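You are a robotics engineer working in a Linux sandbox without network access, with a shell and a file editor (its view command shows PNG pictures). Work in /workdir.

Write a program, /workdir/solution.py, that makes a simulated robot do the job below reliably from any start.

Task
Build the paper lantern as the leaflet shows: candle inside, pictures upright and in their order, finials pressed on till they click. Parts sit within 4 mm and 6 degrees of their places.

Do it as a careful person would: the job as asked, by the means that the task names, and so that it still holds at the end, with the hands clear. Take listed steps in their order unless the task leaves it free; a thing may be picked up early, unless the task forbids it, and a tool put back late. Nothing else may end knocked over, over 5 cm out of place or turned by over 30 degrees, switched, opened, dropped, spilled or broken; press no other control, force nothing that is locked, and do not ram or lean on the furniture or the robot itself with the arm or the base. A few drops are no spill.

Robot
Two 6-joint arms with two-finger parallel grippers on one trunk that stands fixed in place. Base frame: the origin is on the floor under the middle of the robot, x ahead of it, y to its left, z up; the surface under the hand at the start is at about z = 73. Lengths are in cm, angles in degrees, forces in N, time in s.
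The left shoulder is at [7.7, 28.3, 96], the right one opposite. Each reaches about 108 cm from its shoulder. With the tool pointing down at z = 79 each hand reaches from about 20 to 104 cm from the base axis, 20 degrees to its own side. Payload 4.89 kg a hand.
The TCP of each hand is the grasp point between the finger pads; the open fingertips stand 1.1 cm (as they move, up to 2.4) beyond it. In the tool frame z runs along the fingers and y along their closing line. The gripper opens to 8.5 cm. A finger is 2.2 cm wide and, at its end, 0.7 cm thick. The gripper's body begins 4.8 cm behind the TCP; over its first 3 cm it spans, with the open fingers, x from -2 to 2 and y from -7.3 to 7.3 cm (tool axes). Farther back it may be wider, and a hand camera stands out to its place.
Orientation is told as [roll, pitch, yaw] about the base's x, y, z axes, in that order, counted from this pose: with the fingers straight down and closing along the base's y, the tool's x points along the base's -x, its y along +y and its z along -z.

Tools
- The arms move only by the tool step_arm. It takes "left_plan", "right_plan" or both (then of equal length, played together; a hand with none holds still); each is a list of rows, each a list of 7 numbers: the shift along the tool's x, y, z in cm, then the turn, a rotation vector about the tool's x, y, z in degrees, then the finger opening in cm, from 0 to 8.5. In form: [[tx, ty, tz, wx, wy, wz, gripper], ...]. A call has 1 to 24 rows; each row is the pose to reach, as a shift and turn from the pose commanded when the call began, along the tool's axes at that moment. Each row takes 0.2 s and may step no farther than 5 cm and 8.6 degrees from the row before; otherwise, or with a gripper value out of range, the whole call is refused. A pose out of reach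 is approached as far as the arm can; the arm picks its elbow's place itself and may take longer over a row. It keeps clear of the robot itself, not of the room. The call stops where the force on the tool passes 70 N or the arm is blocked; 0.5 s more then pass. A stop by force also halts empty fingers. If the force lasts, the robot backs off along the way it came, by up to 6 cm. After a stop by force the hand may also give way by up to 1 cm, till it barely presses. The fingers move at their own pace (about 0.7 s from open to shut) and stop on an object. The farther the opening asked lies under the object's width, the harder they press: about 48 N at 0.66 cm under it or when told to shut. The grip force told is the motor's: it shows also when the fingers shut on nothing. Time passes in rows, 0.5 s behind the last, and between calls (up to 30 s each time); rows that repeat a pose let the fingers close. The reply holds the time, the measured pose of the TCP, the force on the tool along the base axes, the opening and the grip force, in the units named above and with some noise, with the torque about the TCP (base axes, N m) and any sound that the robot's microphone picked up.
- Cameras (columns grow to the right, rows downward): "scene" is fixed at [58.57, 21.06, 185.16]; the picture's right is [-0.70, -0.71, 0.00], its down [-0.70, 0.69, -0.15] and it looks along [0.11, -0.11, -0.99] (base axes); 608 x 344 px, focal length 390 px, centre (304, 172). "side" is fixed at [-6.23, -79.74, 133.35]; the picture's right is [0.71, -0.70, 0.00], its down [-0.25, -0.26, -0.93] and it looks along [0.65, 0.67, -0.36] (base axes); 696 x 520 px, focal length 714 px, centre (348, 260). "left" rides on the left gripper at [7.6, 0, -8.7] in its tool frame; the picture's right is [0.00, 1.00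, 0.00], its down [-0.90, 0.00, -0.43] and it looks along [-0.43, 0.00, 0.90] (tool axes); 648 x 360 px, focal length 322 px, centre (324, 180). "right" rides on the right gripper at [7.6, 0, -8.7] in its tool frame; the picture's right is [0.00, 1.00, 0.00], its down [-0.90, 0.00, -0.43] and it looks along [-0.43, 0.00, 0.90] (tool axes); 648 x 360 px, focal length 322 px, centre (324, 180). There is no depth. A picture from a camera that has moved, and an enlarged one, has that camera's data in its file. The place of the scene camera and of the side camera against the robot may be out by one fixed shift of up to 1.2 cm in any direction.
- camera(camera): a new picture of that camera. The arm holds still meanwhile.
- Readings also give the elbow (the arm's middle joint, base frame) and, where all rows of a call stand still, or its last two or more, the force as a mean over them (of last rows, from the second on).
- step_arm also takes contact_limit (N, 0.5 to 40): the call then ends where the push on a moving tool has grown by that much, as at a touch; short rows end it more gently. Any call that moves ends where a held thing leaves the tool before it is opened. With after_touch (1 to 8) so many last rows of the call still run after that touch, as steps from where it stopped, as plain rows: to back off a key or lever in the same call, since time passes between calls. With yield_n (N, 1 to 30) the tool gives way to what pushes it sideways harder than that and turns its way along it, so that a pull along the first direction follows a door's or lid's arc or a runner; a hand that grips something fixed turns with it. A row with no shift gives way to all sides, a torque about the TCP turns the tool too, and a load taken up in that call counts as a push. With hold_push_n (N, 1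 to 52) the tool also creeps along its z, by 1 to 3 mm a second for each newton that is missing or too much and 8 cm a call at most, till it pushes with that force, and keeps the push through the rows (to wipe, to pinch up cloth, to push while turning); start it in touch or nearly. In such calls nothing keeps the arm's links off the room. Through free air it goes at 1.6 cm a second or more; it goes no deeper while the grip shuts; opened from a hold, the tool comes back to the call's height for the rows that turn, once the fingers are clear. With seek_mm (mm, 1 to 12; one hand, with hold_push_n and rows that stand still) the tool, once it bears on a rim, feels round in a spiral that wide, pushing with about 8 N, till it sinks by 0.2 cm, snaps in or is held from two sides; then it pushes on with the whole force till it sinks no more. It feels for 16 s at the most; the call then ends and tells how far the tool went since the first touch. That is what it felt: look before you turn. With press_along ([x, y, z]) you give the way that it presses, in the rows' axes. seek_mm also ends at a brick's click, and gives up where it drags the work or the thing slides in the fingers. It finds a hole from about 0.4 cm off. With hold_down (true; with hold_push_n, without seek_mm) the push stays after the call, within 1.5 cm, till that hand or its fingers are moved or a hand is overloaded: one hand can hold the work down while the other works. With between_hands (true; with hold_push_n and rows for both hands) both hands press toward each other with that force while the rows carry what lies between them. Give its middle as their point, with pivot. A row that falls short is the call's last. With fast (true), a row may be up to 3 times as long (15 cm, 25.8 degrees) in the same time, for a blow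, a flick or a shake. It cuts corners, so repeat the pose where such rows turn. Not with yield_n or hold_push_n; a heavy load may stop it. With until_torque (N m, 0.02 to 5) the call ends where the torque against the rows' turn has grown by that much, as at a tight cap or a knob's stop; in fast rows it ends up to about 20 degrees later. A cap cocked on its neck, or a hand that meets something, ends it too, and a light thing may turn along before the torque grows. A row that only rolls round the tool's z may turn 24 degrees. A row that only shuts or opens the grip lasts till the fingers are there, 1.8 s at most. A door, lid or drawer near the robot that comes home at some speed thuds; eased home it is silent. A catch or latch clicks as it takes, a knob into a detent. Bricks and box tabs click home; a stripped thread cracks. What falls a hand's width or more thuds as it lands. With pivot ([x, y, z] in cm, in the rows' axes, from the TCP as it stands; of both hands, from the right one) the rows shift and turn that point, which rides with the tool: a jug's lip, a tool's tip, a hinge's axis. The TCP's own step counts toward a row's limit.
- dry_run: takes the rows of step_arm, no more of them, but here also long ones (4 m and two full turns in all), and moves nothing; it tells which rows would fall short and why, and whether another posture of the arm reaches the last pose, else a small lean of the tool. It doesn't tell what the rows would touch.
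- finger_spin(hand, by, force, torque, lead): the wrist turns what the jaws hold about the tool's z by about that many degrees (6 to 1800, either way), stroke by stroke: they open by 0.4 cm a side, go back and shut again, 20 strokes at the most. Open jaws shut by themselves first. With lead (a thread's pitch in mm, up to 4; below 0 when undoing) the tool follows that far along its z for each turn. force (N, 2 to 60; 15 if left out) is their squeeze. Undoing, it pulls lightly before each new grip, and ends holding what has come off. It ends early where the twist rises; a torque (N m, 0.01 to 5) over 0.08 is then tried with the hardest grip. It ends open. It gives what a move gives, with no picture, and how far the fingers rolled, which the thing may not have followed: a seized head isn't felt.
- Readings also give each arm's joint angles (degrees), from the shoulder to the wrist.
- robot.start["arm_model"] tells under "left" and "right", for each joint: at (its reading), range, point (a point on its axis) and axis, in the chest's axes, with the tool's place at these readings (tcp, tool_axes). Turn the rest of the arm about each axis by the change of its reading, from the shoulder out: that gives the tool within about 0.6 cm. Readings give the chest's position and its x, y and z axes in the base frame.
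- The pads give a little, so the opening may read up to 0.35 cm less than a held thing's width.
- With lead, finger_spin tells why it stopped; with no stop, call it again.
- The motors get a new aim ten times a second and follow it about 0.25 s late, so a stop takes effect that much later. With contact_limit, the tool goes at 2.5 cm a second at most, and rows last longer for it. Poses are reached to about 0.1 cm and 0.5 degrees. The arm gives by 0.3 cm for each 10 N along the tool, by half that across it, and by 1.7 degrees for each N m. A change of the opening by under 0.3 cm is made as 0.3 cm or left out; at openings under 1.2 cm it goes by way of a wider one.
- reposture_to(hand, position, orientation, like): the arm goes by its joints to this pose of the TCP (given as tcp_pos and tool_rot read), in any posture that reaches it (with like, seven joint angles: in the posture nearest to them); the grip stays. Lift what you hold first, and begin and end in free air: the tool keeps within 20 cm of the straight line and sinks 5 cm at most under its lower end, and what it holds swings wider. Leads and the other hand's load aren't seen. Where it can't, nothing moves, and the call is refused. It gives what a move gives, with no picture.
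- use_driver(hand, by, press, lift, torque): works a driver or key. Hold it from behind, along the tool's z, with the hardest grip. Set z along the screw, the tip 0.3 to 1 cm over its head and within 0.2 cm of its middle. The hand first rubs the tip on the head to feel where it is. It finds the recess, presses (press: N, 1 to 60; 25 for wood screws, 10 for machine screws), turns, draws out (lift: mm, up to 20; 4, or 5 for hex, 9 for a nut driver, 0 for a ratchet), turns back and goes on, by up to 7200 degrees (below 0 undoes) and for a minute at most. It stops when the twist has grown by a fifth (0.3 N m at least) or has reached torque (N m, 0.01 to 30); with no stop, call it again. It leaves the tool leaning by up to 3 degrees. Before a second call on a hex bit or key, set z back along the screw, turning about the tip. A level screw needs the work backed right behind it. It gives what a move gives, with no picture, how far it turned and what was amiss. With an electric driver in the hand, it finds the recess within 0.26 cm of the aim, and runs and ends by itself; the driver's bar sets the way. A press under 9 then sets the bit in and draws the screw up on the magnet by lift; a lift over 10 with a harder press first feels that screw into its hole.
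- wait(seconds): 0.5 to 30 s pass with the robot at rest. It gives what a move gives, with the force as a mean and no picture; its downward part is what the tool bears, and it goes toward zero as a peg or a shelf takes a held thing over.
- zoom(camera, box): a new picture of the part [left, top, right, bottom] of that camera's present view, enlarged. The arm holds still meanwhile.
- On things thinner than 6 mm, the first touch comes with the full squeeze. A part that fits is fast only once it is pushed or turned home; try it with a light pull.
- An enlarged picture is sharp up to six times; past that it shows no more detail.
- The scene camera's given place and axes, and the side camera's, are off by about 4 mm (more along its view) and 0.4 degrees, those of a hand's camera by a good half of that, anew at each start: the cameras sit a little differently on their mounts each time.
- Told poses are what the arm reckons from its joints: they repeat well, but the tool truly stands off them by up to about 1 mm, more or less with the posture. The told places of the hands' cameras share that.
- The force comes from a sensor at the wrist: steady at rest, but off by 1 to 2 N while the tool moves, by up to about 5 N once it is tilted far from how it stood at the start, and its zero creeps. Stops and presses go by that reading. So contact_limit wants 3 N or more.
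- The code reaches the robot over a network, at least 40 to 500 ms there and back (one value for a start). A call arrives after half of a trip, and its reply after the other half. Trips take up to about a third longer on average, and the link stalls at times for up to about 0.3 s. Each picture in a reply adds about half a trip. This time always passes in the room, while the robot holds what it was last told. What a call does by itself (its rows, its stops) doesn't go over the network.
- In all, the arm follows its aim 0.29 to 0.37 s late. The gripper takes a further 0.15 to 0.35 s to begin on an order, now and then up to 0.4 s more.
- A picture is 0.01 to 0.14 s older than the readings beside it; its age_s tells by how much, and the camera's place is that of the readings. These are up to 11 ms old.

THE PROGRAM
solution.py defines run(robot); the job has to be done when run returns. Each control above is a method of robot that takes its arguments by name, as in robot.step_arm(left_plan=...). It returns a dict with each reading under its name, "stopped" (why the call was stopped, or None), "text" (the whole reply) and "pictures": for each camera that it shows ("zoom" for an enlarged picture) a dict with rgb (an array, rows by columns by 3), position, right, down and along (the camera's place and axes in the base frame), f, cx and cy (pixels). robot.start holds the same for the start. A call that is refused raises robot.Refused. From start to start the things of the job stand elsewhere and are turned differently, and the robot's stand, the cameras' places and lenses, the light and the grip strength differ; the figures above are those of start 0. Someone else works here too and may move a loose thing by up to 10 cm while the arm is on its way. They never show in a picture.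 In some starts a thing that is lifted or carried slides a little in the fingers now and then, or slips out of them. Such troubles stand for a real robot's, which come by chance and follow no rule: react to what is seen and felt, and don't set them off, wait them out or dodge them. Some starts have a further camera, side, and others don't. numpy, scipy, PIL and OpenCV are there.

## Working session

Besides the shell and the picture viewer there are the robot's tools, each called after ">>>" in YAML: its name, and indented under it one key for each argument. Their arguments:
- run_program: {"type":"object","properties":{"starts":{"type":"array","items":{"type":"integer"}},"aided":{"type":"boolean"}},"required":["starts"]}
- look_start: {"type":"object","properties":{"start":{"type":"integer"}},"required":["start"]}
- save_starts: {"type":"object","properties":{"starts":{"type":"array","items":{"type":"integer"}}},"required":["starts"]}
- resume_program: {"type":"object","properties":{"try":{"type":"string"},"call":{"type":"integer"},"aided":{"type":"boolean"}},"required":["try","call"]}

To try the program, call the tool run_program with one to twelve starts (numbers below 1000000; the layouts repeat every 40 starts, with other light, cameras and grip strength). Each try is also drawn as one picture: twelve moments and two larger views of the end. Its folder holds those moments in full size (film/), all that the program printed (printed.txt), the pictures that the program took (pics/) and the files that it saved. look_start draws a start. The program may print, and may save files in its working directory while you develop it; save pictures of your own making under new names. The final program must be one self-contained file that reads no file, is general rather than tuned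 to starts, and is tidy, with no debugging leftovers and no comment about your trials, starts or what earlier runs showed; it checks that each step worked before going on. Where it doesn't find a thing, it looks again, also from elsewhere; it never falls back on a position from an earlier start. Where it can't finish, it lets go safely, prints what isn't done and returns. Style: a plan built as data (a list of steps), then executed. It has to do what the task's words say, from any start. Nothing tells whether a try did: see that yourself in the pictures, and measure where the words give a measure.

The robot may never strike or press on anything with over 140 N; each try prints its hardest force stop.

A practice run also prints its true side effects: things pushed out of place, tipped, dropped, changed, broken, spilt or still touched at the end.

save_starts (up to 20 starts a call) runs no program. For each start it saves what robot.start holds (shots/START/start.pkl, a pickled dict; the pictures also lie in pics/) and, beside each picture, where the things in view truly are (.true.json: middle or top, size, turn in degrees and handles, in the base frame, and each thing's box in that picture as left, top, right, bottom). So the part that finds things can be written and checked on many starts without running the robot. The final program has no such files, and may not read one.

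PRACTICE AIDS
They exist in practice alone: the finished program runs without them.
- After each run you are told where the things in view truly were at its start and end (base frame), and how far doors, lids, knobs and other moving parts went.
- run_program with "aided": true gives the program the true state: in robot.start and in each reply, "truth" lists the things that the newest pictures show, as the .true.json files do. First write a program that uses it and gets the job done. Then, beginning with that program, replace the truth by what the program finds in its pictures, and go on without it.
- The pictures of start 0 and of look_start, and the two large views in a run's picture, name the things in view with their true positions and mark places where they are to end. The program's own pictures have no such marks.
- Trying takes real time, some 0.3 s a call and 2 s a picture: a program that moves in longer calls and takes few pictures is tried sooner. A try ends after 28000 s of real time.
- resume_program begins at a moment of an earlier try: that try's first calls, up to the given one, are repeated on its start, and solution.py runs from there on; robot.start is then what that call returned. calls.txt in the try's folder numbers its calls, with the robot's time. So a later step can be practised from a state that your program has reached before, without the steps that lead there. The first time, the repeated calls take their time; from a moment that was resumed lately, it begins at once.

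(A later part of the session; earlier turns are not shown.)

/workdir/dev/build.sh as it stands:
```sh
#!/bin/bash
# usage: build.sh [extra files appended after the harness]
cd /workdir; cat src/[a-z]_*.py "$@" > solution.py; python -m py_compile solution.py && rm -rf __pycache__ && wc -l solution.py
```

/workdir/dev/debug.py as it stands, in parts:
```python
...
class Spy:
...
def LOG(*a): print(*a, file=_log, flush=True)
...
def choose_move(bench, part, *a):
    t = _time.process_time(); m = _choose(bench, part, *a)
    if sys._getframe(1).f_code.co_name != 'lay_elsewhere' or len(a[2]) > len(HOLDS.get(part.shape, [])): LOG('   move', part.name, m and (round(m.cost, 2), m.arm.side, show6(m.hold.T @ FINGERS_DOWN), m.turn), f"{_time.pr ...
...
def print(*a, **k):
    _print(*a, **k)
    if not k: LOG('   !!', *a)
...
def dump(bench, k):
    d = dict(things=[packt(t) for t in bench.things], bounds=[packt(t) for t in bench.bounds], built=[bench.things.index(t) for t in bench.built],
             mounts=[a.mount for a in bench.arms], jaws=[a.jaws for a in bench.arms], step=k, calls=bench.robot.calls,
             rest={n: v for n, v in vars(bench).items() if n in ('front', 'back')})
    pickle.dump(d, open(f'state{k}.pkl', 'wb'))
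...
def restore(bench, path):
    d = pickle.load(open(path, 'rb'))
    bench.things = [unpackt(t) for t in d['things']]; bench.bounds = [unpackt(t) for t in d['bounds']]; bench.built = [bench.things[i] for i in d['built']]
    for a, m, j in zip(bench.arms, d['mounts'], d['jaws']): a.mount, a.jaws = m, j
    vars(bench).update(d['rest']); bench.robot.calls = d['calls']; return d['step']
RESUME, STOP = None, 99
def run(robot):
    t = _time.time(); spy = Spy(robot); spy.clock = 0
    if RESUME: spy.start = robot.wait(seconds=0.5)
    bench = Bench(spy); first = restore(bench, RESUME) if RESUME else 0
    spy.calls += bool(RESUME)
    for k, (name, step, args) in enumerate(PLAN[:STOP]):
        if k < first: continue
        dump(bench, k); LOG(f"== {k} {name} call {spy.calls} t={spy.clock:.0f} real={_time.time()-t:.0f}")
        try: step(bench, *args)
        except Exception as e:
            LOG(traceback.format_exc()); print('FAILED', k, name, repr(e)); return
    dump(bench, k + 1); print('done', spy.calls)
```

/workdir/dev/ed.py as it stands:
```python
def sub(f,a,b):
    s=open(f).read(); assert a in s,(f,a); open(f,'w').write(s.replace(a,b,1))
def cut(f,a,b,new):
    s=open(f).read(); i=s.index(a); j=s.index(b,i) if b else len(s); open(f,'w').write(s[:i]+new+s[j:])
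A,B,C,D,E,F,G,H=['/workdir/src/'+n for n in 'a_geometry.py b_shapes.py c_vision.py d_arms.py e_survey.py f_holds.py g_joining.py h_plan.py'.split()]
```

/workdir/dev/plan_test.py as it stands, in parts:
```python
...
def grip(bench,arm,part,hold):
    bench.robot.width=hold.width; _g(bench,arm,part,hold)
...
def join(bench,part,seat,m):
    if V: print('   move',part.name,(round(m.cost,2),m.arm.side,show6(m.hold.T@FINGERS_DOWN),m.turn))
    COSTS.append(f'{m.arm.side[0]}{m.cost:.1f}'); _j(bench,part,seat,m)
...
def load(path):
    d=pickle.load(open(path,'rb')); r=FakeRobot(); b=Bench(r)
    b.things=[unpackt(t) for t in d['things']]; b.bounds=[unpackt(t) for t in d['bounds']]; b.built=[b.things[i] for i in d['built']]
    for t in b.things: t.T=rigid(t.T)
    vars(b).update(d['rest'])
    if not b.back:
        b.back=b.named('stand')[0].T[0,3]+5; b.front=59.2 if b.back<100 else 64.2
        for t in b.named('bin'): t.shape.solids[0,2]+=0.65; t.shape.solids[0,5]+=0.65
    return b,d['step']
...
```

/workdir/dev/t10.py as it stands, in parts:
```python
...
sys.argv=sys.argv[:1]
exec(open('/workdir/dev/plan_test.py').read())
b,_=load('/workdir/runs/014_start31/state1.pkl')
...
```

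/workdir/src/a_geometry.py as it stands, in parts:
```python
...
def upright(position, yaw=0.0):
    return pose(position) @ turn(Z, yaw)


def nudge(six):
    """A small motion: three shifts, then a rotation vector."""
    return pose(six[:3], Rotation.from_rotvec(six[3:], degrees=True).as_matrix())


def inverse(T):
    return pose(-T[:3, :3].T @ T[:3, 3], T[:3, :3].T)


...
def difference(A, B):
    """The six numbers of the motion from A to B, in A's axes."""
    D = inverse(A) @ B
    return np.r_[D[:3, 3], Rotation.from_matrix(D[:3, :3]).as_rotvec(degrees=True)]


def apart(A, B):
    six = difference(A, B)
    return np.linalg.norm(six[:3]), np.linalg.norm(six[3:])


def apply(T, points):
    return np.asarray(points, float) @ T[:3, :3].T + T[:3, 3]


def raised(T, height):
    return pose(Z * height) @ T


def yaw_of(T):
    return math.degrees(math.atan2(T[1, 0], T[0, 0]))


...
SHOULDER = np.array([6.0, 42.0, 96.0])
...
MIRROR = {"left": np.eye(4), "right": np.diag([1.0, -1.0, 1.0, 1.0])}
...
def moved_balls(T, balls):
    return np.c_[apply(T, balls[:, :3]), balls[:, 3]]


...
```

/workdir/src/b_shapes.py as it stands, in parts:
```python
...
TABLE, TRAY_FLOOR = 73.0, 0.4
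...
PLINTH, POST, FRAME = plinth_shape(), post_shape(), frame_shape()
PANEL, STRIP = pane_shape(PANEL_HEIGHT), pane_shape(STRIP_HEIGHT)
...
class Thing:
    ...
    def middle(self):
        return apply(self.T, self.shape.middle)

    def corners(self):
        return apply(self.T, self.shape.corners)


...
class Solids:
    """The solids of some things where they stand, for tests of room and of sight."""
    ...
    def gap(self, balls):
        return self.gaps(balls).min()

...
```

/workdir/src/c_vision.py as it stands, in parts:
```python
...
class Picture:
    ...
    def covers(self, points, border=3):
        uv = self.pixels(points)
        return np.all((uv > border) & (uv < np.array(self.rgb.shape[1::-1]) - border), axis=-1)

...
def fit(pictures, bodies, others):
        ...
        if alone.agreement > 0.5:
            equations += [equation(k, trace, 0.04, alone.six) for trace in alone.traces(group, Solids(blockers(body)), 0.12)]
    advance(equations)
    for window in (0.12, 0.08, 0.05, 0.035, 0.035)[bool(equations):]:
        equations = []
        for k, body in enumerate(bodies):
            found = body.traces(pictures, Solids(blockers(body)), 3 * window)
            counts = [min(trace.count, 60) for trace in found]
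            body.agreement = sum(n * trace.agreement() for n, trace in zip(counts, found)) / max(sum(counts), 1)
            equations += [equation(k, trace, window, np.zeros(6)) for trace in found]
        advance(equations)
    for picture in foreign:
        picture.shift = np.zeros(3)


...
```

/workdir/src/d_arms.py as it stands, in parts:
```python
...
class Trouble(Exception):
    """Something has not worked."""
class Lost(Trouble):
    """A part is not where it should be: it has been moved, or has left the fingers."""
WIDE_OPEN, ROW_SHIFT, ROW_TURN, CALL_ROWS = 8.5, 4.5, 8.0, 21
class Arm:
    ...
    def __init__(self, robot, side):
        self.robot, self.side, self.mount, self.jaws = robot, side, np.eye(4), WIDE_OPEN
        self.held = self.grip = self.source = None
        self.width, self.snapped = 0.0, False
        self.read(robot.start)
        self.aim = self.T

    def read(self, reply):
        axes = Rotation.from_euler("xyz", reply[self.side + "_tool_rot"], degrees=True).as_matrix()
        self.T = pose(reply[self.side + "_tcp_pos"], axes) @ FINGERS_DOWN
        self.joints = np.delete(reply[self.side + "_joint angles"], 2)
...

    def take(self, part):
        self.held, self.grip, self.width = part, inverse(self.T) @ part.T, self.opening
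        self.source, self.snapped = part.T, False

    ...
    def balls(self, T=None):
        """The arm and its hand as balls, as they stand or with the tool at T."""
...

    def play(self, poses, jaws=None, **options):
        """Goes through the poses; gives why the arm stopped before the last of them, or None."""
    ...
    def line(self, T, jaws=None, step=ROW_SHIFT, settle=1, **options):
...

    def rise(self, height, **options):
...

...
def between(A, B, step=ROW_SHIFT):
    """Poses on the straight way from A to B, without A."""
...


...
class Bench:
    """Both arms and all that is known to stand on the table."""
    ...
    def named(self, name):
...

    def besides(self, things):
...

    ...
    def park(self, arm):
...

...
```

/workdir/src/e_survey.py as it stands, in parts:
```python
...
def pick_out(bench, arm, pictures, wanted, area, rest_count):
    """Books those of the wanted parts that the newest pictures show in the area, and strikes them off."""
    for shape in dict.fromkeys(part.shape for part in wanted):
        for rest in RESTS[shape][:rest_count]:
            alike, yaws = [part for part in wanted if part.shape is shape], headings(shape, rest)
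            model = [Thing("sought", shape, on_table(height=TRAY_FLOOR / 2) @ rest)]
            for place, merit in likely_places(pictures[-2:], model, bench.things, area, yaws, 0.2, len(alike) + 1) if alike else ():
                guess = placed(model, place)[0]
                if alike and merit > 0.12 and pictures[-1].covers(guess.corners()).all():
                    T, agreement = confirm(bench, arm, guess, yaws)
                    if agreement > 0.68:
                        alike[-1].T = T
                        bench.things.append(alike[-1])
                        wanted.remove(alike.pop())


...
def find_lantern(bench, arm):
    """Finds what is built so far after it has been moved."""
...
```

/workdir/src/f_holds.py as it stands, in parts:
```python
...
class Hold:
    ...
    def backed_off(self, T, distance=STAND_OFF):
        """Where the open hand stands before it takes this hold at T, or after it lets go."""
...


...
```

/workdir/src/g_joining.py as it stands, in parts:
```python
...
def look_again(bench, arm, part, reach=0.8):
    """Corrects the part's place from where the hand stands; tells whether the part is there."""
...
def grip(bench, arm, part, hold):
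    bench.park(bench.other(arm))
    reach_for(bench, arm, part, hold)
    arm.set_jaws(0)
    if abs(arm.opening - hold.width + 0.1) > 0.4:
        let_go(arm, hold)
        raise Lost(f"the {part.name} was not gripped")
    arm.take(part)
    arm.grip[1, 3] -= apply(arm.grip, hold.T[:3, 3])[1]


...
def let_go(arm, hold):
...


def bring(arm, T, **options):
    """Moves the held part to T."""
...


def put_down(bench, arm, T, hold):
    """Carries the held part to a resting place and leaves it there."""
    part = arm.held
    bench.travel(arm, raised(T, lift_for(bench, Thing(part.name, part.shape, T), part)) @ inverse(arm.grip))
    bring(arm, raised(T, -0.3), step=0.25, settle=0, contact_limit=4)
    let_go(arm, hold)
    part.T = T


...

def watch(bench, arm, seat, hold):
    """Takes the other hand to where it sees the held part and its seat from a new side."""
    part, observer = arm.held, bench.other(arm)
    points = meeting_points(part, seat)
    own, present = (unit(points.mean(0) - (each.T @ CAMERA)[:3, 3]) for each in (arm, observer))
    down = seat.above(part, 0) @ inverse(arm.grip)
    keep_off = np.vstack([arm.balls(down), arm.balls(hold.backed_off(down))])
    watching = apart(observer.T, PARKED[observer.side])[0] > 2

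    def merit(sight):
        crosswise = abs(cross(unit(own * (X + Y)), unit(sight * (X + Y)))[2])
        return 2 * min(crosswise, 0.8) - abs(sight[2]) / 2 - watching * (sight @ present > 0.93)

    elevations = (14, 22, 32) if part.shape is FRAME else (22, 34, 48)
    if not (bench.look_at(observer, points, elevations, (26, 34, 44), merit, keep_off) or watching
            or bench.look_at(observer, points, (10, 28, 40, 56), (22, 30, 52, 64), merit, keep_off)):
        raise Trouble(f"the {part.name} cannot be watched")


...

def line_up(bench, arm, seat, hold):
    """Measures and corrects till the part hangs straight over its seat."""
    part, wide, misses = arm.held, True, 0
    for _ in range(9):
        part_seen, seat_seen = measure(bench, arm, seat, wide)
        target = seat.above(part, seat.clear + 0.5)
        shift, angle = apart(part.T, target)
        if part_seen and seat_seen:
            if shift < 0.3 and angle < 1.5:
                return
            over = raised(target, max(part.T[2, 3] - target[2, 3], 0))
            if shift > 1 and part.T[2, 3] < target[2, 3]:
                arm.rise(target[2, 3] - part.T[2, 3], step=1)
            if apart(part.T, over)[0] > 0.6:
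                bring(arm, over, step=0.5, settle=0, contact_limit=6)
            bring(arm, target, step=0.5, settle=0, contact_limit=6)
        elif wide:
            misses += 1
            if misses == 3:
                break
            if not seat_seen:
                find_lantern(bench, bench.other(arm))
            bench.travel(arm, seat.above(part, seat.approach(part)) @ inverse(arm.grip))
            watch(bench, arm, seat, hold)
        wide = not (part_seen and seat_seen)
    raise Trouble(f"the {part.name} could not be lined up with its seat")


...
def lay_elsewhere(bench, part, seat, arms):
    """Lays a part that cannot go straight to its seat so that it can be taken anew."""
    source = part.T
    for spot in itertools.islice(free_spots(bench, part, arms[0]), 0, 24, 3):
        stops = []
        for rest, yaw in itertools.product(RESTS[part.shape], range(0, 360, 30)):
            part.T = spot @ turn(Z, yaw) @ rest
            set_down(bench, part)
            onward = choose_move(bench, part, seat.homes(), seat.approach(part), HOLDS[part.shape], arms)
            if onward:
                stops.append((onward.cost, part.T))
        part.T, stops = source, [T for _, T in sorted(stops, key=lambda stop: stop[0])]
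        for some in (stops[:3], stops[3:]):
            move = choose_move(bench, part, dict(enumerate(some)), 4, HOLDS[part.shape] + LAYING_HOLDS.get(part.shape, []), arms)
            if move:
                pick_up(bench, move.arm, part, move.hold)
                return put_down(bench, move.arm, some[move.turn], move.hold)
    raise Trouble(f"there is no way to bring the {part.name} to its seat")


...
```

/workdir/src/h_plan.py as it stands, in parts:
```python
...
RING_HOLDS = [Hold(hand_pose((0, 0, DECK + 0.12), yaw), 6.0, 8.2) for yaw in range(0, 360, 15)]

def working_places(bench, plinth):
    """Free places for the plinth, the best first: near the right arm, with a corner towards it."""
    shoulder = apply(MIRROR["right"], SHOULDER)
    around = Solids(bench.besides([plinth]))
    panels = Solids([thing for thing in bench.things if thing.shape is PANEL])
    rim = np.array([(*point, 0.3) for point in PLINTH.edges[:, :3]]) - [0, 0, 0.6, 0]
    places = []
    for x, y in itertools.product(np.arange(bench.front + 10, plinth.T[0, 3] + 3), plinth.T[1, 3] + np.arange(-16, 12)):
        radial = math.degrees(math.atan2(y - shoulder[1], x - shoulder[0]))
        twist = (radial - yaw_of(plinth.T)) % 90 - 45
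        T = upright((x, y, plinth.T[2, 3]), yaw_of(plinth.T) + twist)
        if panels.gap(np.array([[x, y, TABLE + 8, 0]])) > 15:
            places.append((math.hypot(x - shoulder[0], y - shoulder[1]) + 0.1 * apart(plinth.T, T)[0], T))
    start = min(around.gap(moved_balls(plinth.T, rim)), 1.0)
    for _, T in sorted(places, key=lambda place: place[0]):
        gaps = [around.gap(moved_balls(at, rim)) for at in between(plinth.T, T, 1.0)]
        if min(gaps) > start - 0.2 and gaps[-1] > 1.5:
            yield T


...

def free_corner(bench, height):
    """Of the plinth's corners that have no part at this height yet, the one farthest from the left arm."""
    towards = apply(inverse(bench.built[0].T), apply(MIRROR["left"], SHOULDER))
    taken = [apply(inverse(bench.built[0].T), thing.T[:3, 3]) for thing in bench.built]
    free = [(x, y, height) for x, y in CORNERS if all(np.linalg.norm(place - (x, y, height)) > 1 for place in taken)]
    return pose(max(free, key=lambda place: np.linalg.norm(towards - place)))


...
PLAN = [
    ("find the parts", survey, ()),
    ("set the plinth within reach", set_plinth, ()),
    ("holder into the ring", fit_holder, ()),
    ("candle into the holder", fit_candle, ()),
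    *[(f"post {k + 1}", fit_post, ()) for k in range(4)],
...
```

```bash
cd /workdir && python - <<'EOF'
exec(open('dev/ed.py').read())
sub(C,"/ max(sum(counts), 1)","/ max(sum(counts), 16)")
sub(E,"""                if alike and merit > 0.12 and pictures[-1].covers(guess.corners()).all():
""","""                room = Solids(bench.things).gap(np.array([[*guess.middle()[:2], TABLE + 1.6, 0]]))
                if alike and merit > 0.12 and room > 0.5 and pictures[-1].covers(guess.corners()).all():
""")
# the hold travels with the arm
sub(D,"self.held = self.grip = self.source = None\n        self.width, self.snapped = 0.0, False","self.held = self.hold = self.grip = self.source = None\n        self.width, self.snapped = 0.0, False")
sub(D,'''    def take(self, part):
        self.held, self.grip, self.width = part, inverse(self.T) @ part.T, self.opening
''','''    def take(self, part, hold):
        """Books the part as held; the pads have centred it between them."""
        self.held, self.hold, self.grip, self.width = part, hold, inverse(self.T) @ part.T, self.opening
        self.grip[1, 3] -= apply(self.grip, hold.T[:3, 3])[1]
''')
sub(G,"""        let_go(arm, hold)
        raise Lost(f"the {part.name} was not gripped")
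    arm.take(part)
    arm.grip[1, 3] -= apply(arm.grip, hold.T[:3, 3])[1]
""","""        let_go(arm, hold)
        raise Lost(f"the {part.name} was not gripped")
    arm.take(part, hold)
""")
sub(G,"def put_down(bench, arm, T, hold):","def put_down(bench, arm, T):")
sub(G,"""    bring(arm, raised(T, -0.3), step=0.25, settle=0, contact_limit=4)
    let_go(arm, hold)""","""    bring(arm, raised(T, -0.3), step=0.25, settle=0, contact_limit=4)
    let_go(arm, arm.hold)""")
sub(G,"put_down(bench, move.arm, some[move.turn], move.hold)","put_down(bench, move.arm, some[move.turn])")
sub(G,"def watch(bench, arm, seat, hold):","def watch(bench, arm, seat):")
sub(G,"arm.balls(hold.backed_off(down))","arm.balls(arm.hold.backed_off(down))")
sub(G,"def line_up(bench, arm, seat, hold):","def line_up(bench, arm, seat):")
sub(G,"watch(bench, arm, seat, hold)","watch(bench, arm, seat)")
sub(G,"watch(bench, arm, seat, hold)","watch(bench, arm, seat)")
sub(G,"line_up(bench, arm, seat, hold)","line_up(bench, arm, seat)")
cut(H,"def working_places","def free_corner",'''def working_ways(bench, plinth):
    """Free ways for the plinth as lists of poses, the best first: near to the right arm, with a corner towards it."""
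    shoulder = apply(MIRROR["right"], SHOULDER)
    around = Solids(bench.besides([plinth]))
    panels = Solids([thing for thing in bench.things if thing.shape is PANEL])
    rim = np.array([(*point, 0.3) for point in PLINTH.edges[:, :3]]) - [0, 0, 0.6, 0]
    places = []
    for x, y in itertools.product(np.arange(bench.front + 10, plinth.T[0, 3] + 3), plinth.T[1, 3] + np.arange(-16, 12)):
        radial = math.degrees(math.atan2(y - shoulder[1], x - shoulder[0]))
        twist = (radial - yaw_of(plinth.T)) % 90 - 45
        T = upright((x, y, plinth.T[2, 3]), yaw_of(plinth.T) + twist)
        if panels.gap(np.array([[x, y, TABLE + 8, 0]])) > 15 and around.gap(moved_balls(T, rim)) > 1.5:
            places.append((math.hypot(x - shoulder[0], y - shoulder[1]) + 0.1 * apart(plinth.T, T)[0], T))
    margin = min(around.gap(moved_balls(plinth.T, rim)), 1.0) - 0.2
    for _, T in sorted(places, key=lambda place: place[0]):
        for shifted, turned in ((0.5, 0.5), (0.6, 0), (1, 0), (0, 1)):
            via = plinth.T @ nudge(difference(plinth.T, T) * np.repeat((shifted, turned), 3))
            way = between(plinth.T, via, 0.7) + between(via, T, 0.7)
            if all(around.gap(moved_balls(at, rim)) > margin for at in way):
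                yield way
                break


def set_plinth(bench):
    """Slides the plinth by its ring to where both hands reach over the lantern."""
    plinth = bench.named("plinth")[0]
    bench.built = [plinth]
    for _ in range(4):
        ways = list(itertools.islice(working_ways(bench, plinth), 6))
        ends = [way[-1] for way in ways]
        move = choose_move(bench, plinth, dict(enumerate(ends[:1])), 3, RING_HOLDS, bench.arms[::-1]) or \\
            choose_move(bench, plinth, dict(enumerate(ends)), 3, RING_HOLDS, bench.arms[::-1])
        if move is None or (apart(plinth.T, ends[0])[0] < 2 and apart(plinth.T, ends[0])[1] < 8):
            return
        arm = move.arm
        try:
            grip(bench, arm, plinth, move.hold)
            hand = inverse(plinth.T) @ arm.aim
            arm.play([T @ hand for T in between(plinth.T, ways[move.turn][0], 0.7) + ways[move.turn]])
            let_go(arm, move.hold)
            if not look_again(bench, arm, plinth):
                raise Lost("the plinth has not followed the fingers")
            return
        except Lost as lost:
            print(f"{lost}: looking for it")
            arm.line(raised(arm.aim, 6), WIDE_OPEN, step=1.5)
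            find_lantern(bench, arm)
    raise Trouble("the plinth keeps getting away")


''')
open(H,'a').write('''

def clear_hands(bench):
    """Puts back what a hand still holds, and takes both hands away from the work."""
    for arm in sorted(bench.arms, key=lambda arm: arm.held is not None):
        try:
            if arm.held:
                put_down(bench, arm, arm.source)
            bench.park(arm)
        except (Trouble, bench.robot.Refused) as trouble:
            print(f"while clearing the {arm.side} hand: {trouble}")
            if arm.held:
                arm.rise(-25, step=0.5, contact_limit=4)
                let_go(arm, arm.hold)
            arm.rise(8, step=0.5, contact_limit=8)


def run(robot):
    bench = Bench(robot)
    for number, (name, step, arguments) in enumerate(PLAN):
        try:
            step(bench, *arguments)
        except (Trouble, robot.Refused) as trouble:
            print(f"stopped at '{name}': {trouble}")
            print("not done: " + ", ".join(name for name, _, _ in PLAN[number:]))
            break
    else:
        print("the lantern is built")
    clear_hands(bench)
''')
s=open('dev/debug.py').read()
s=s[:s.index("RESUME, STOP = None, 99")]+'''RESUME, STOP = None, 99
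_run, _init = run, Bench.__init__
def run(robot):
    t = _time.time(); spy = Spy(robot); spy.clock = 0
    if RESUME: spy.start = robot.wait(seconds=0.5)
    first = pickle.load(open(RESUME, 'rb'))['step'] if RESUME else 0
    def init(self, r):
        _init(self, r)
        if RESUME: restore(self, RESUME); spy.calls += 1
    Bench.__init__ = init
    def wrap(k, name, step):
        def g(bench, *args):
            dump(bench, k); LOG(f"== {k} {name} call {spy.calls} t={spy.clock:.0f} real={_time.time()-t:.0f}")
            try: step(bench, *args)
            except Exception as e:
                LOG(traceback.format_exc()); raise
            dump(bench, k + 1)
        return g
    PLAN[:] = [(name, wrap(k, name, step), args) for k, (name, step, args) in enumerate(PLAN)][first:STOP]
    _run(spy); LOG(f"== end call {spy.calls} t={spy.clock:.0f} real={_time.time()-t:.0f}")
'''
open('dev/debug.py','w').write(s)
s=open('dev/plan_test.py').read()
s=s.replace("        for t in b.named('bin')","        b.things=[t for t in b.things if not (t.name=='finial' and abs(t.T[1,3]-24.43)<0.1)]\n        for t in b.named('bin')")
open('dev/plan_test.py','w').write(s)
EOF
(python dev/plan_test.py runs/014_start31/state1.pkl & python dev/plan_test.py runs/014_start23/state1.pkl; wait) 2>&1 | cut -c1-400 | tail -8; dev/build.sh dev/debug.py
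```

```text
  File "/workdir/src/h_plan.py", line 112, in fit_finial
    finial, arm = install(bench, "finial", Seat(bench.built[0], free_corner(bench, RIM + 1), ANY_TURN, PIN_LENGTH - 1), bench.arms)
                  ~~~~~~~^^^^^^^^^^^^^^^^^^^^^^^^^^^^^^^^^^^^^^^^^^^^^^^^^^^^^^^^^^^^^^^^^^^^^^^^^^^^^^^^^^^^^^^^^^^^^^^^^^^^^^^^^^
  File "/workdir/src/g_joining.py", line 349, in install
    move, part = min(moves, key=lambda pair: pair[0].cost if pair[0] else math.inf)
                 ~~~^^^^^^^^^^^^^^^^^^^^^^^^^^^^^^^^^^^^^^^^^^^^^^^^^^^^^^^^^^^^^^^
ValueError: min() iterable argument is empty
014_start23 [ 69.2   -5.78 -15.18] l0.1 l0.2 l0.1 l0.1 l0.2 l0.2 r0.5 r0.6 r0.5 r0.5 r0.5 r0.6 r0.5 r0.6 r0.3 l1.3 l1.3 l1.3 l1.4 l0.2 752s cpu 32s
2048 solution.py
```

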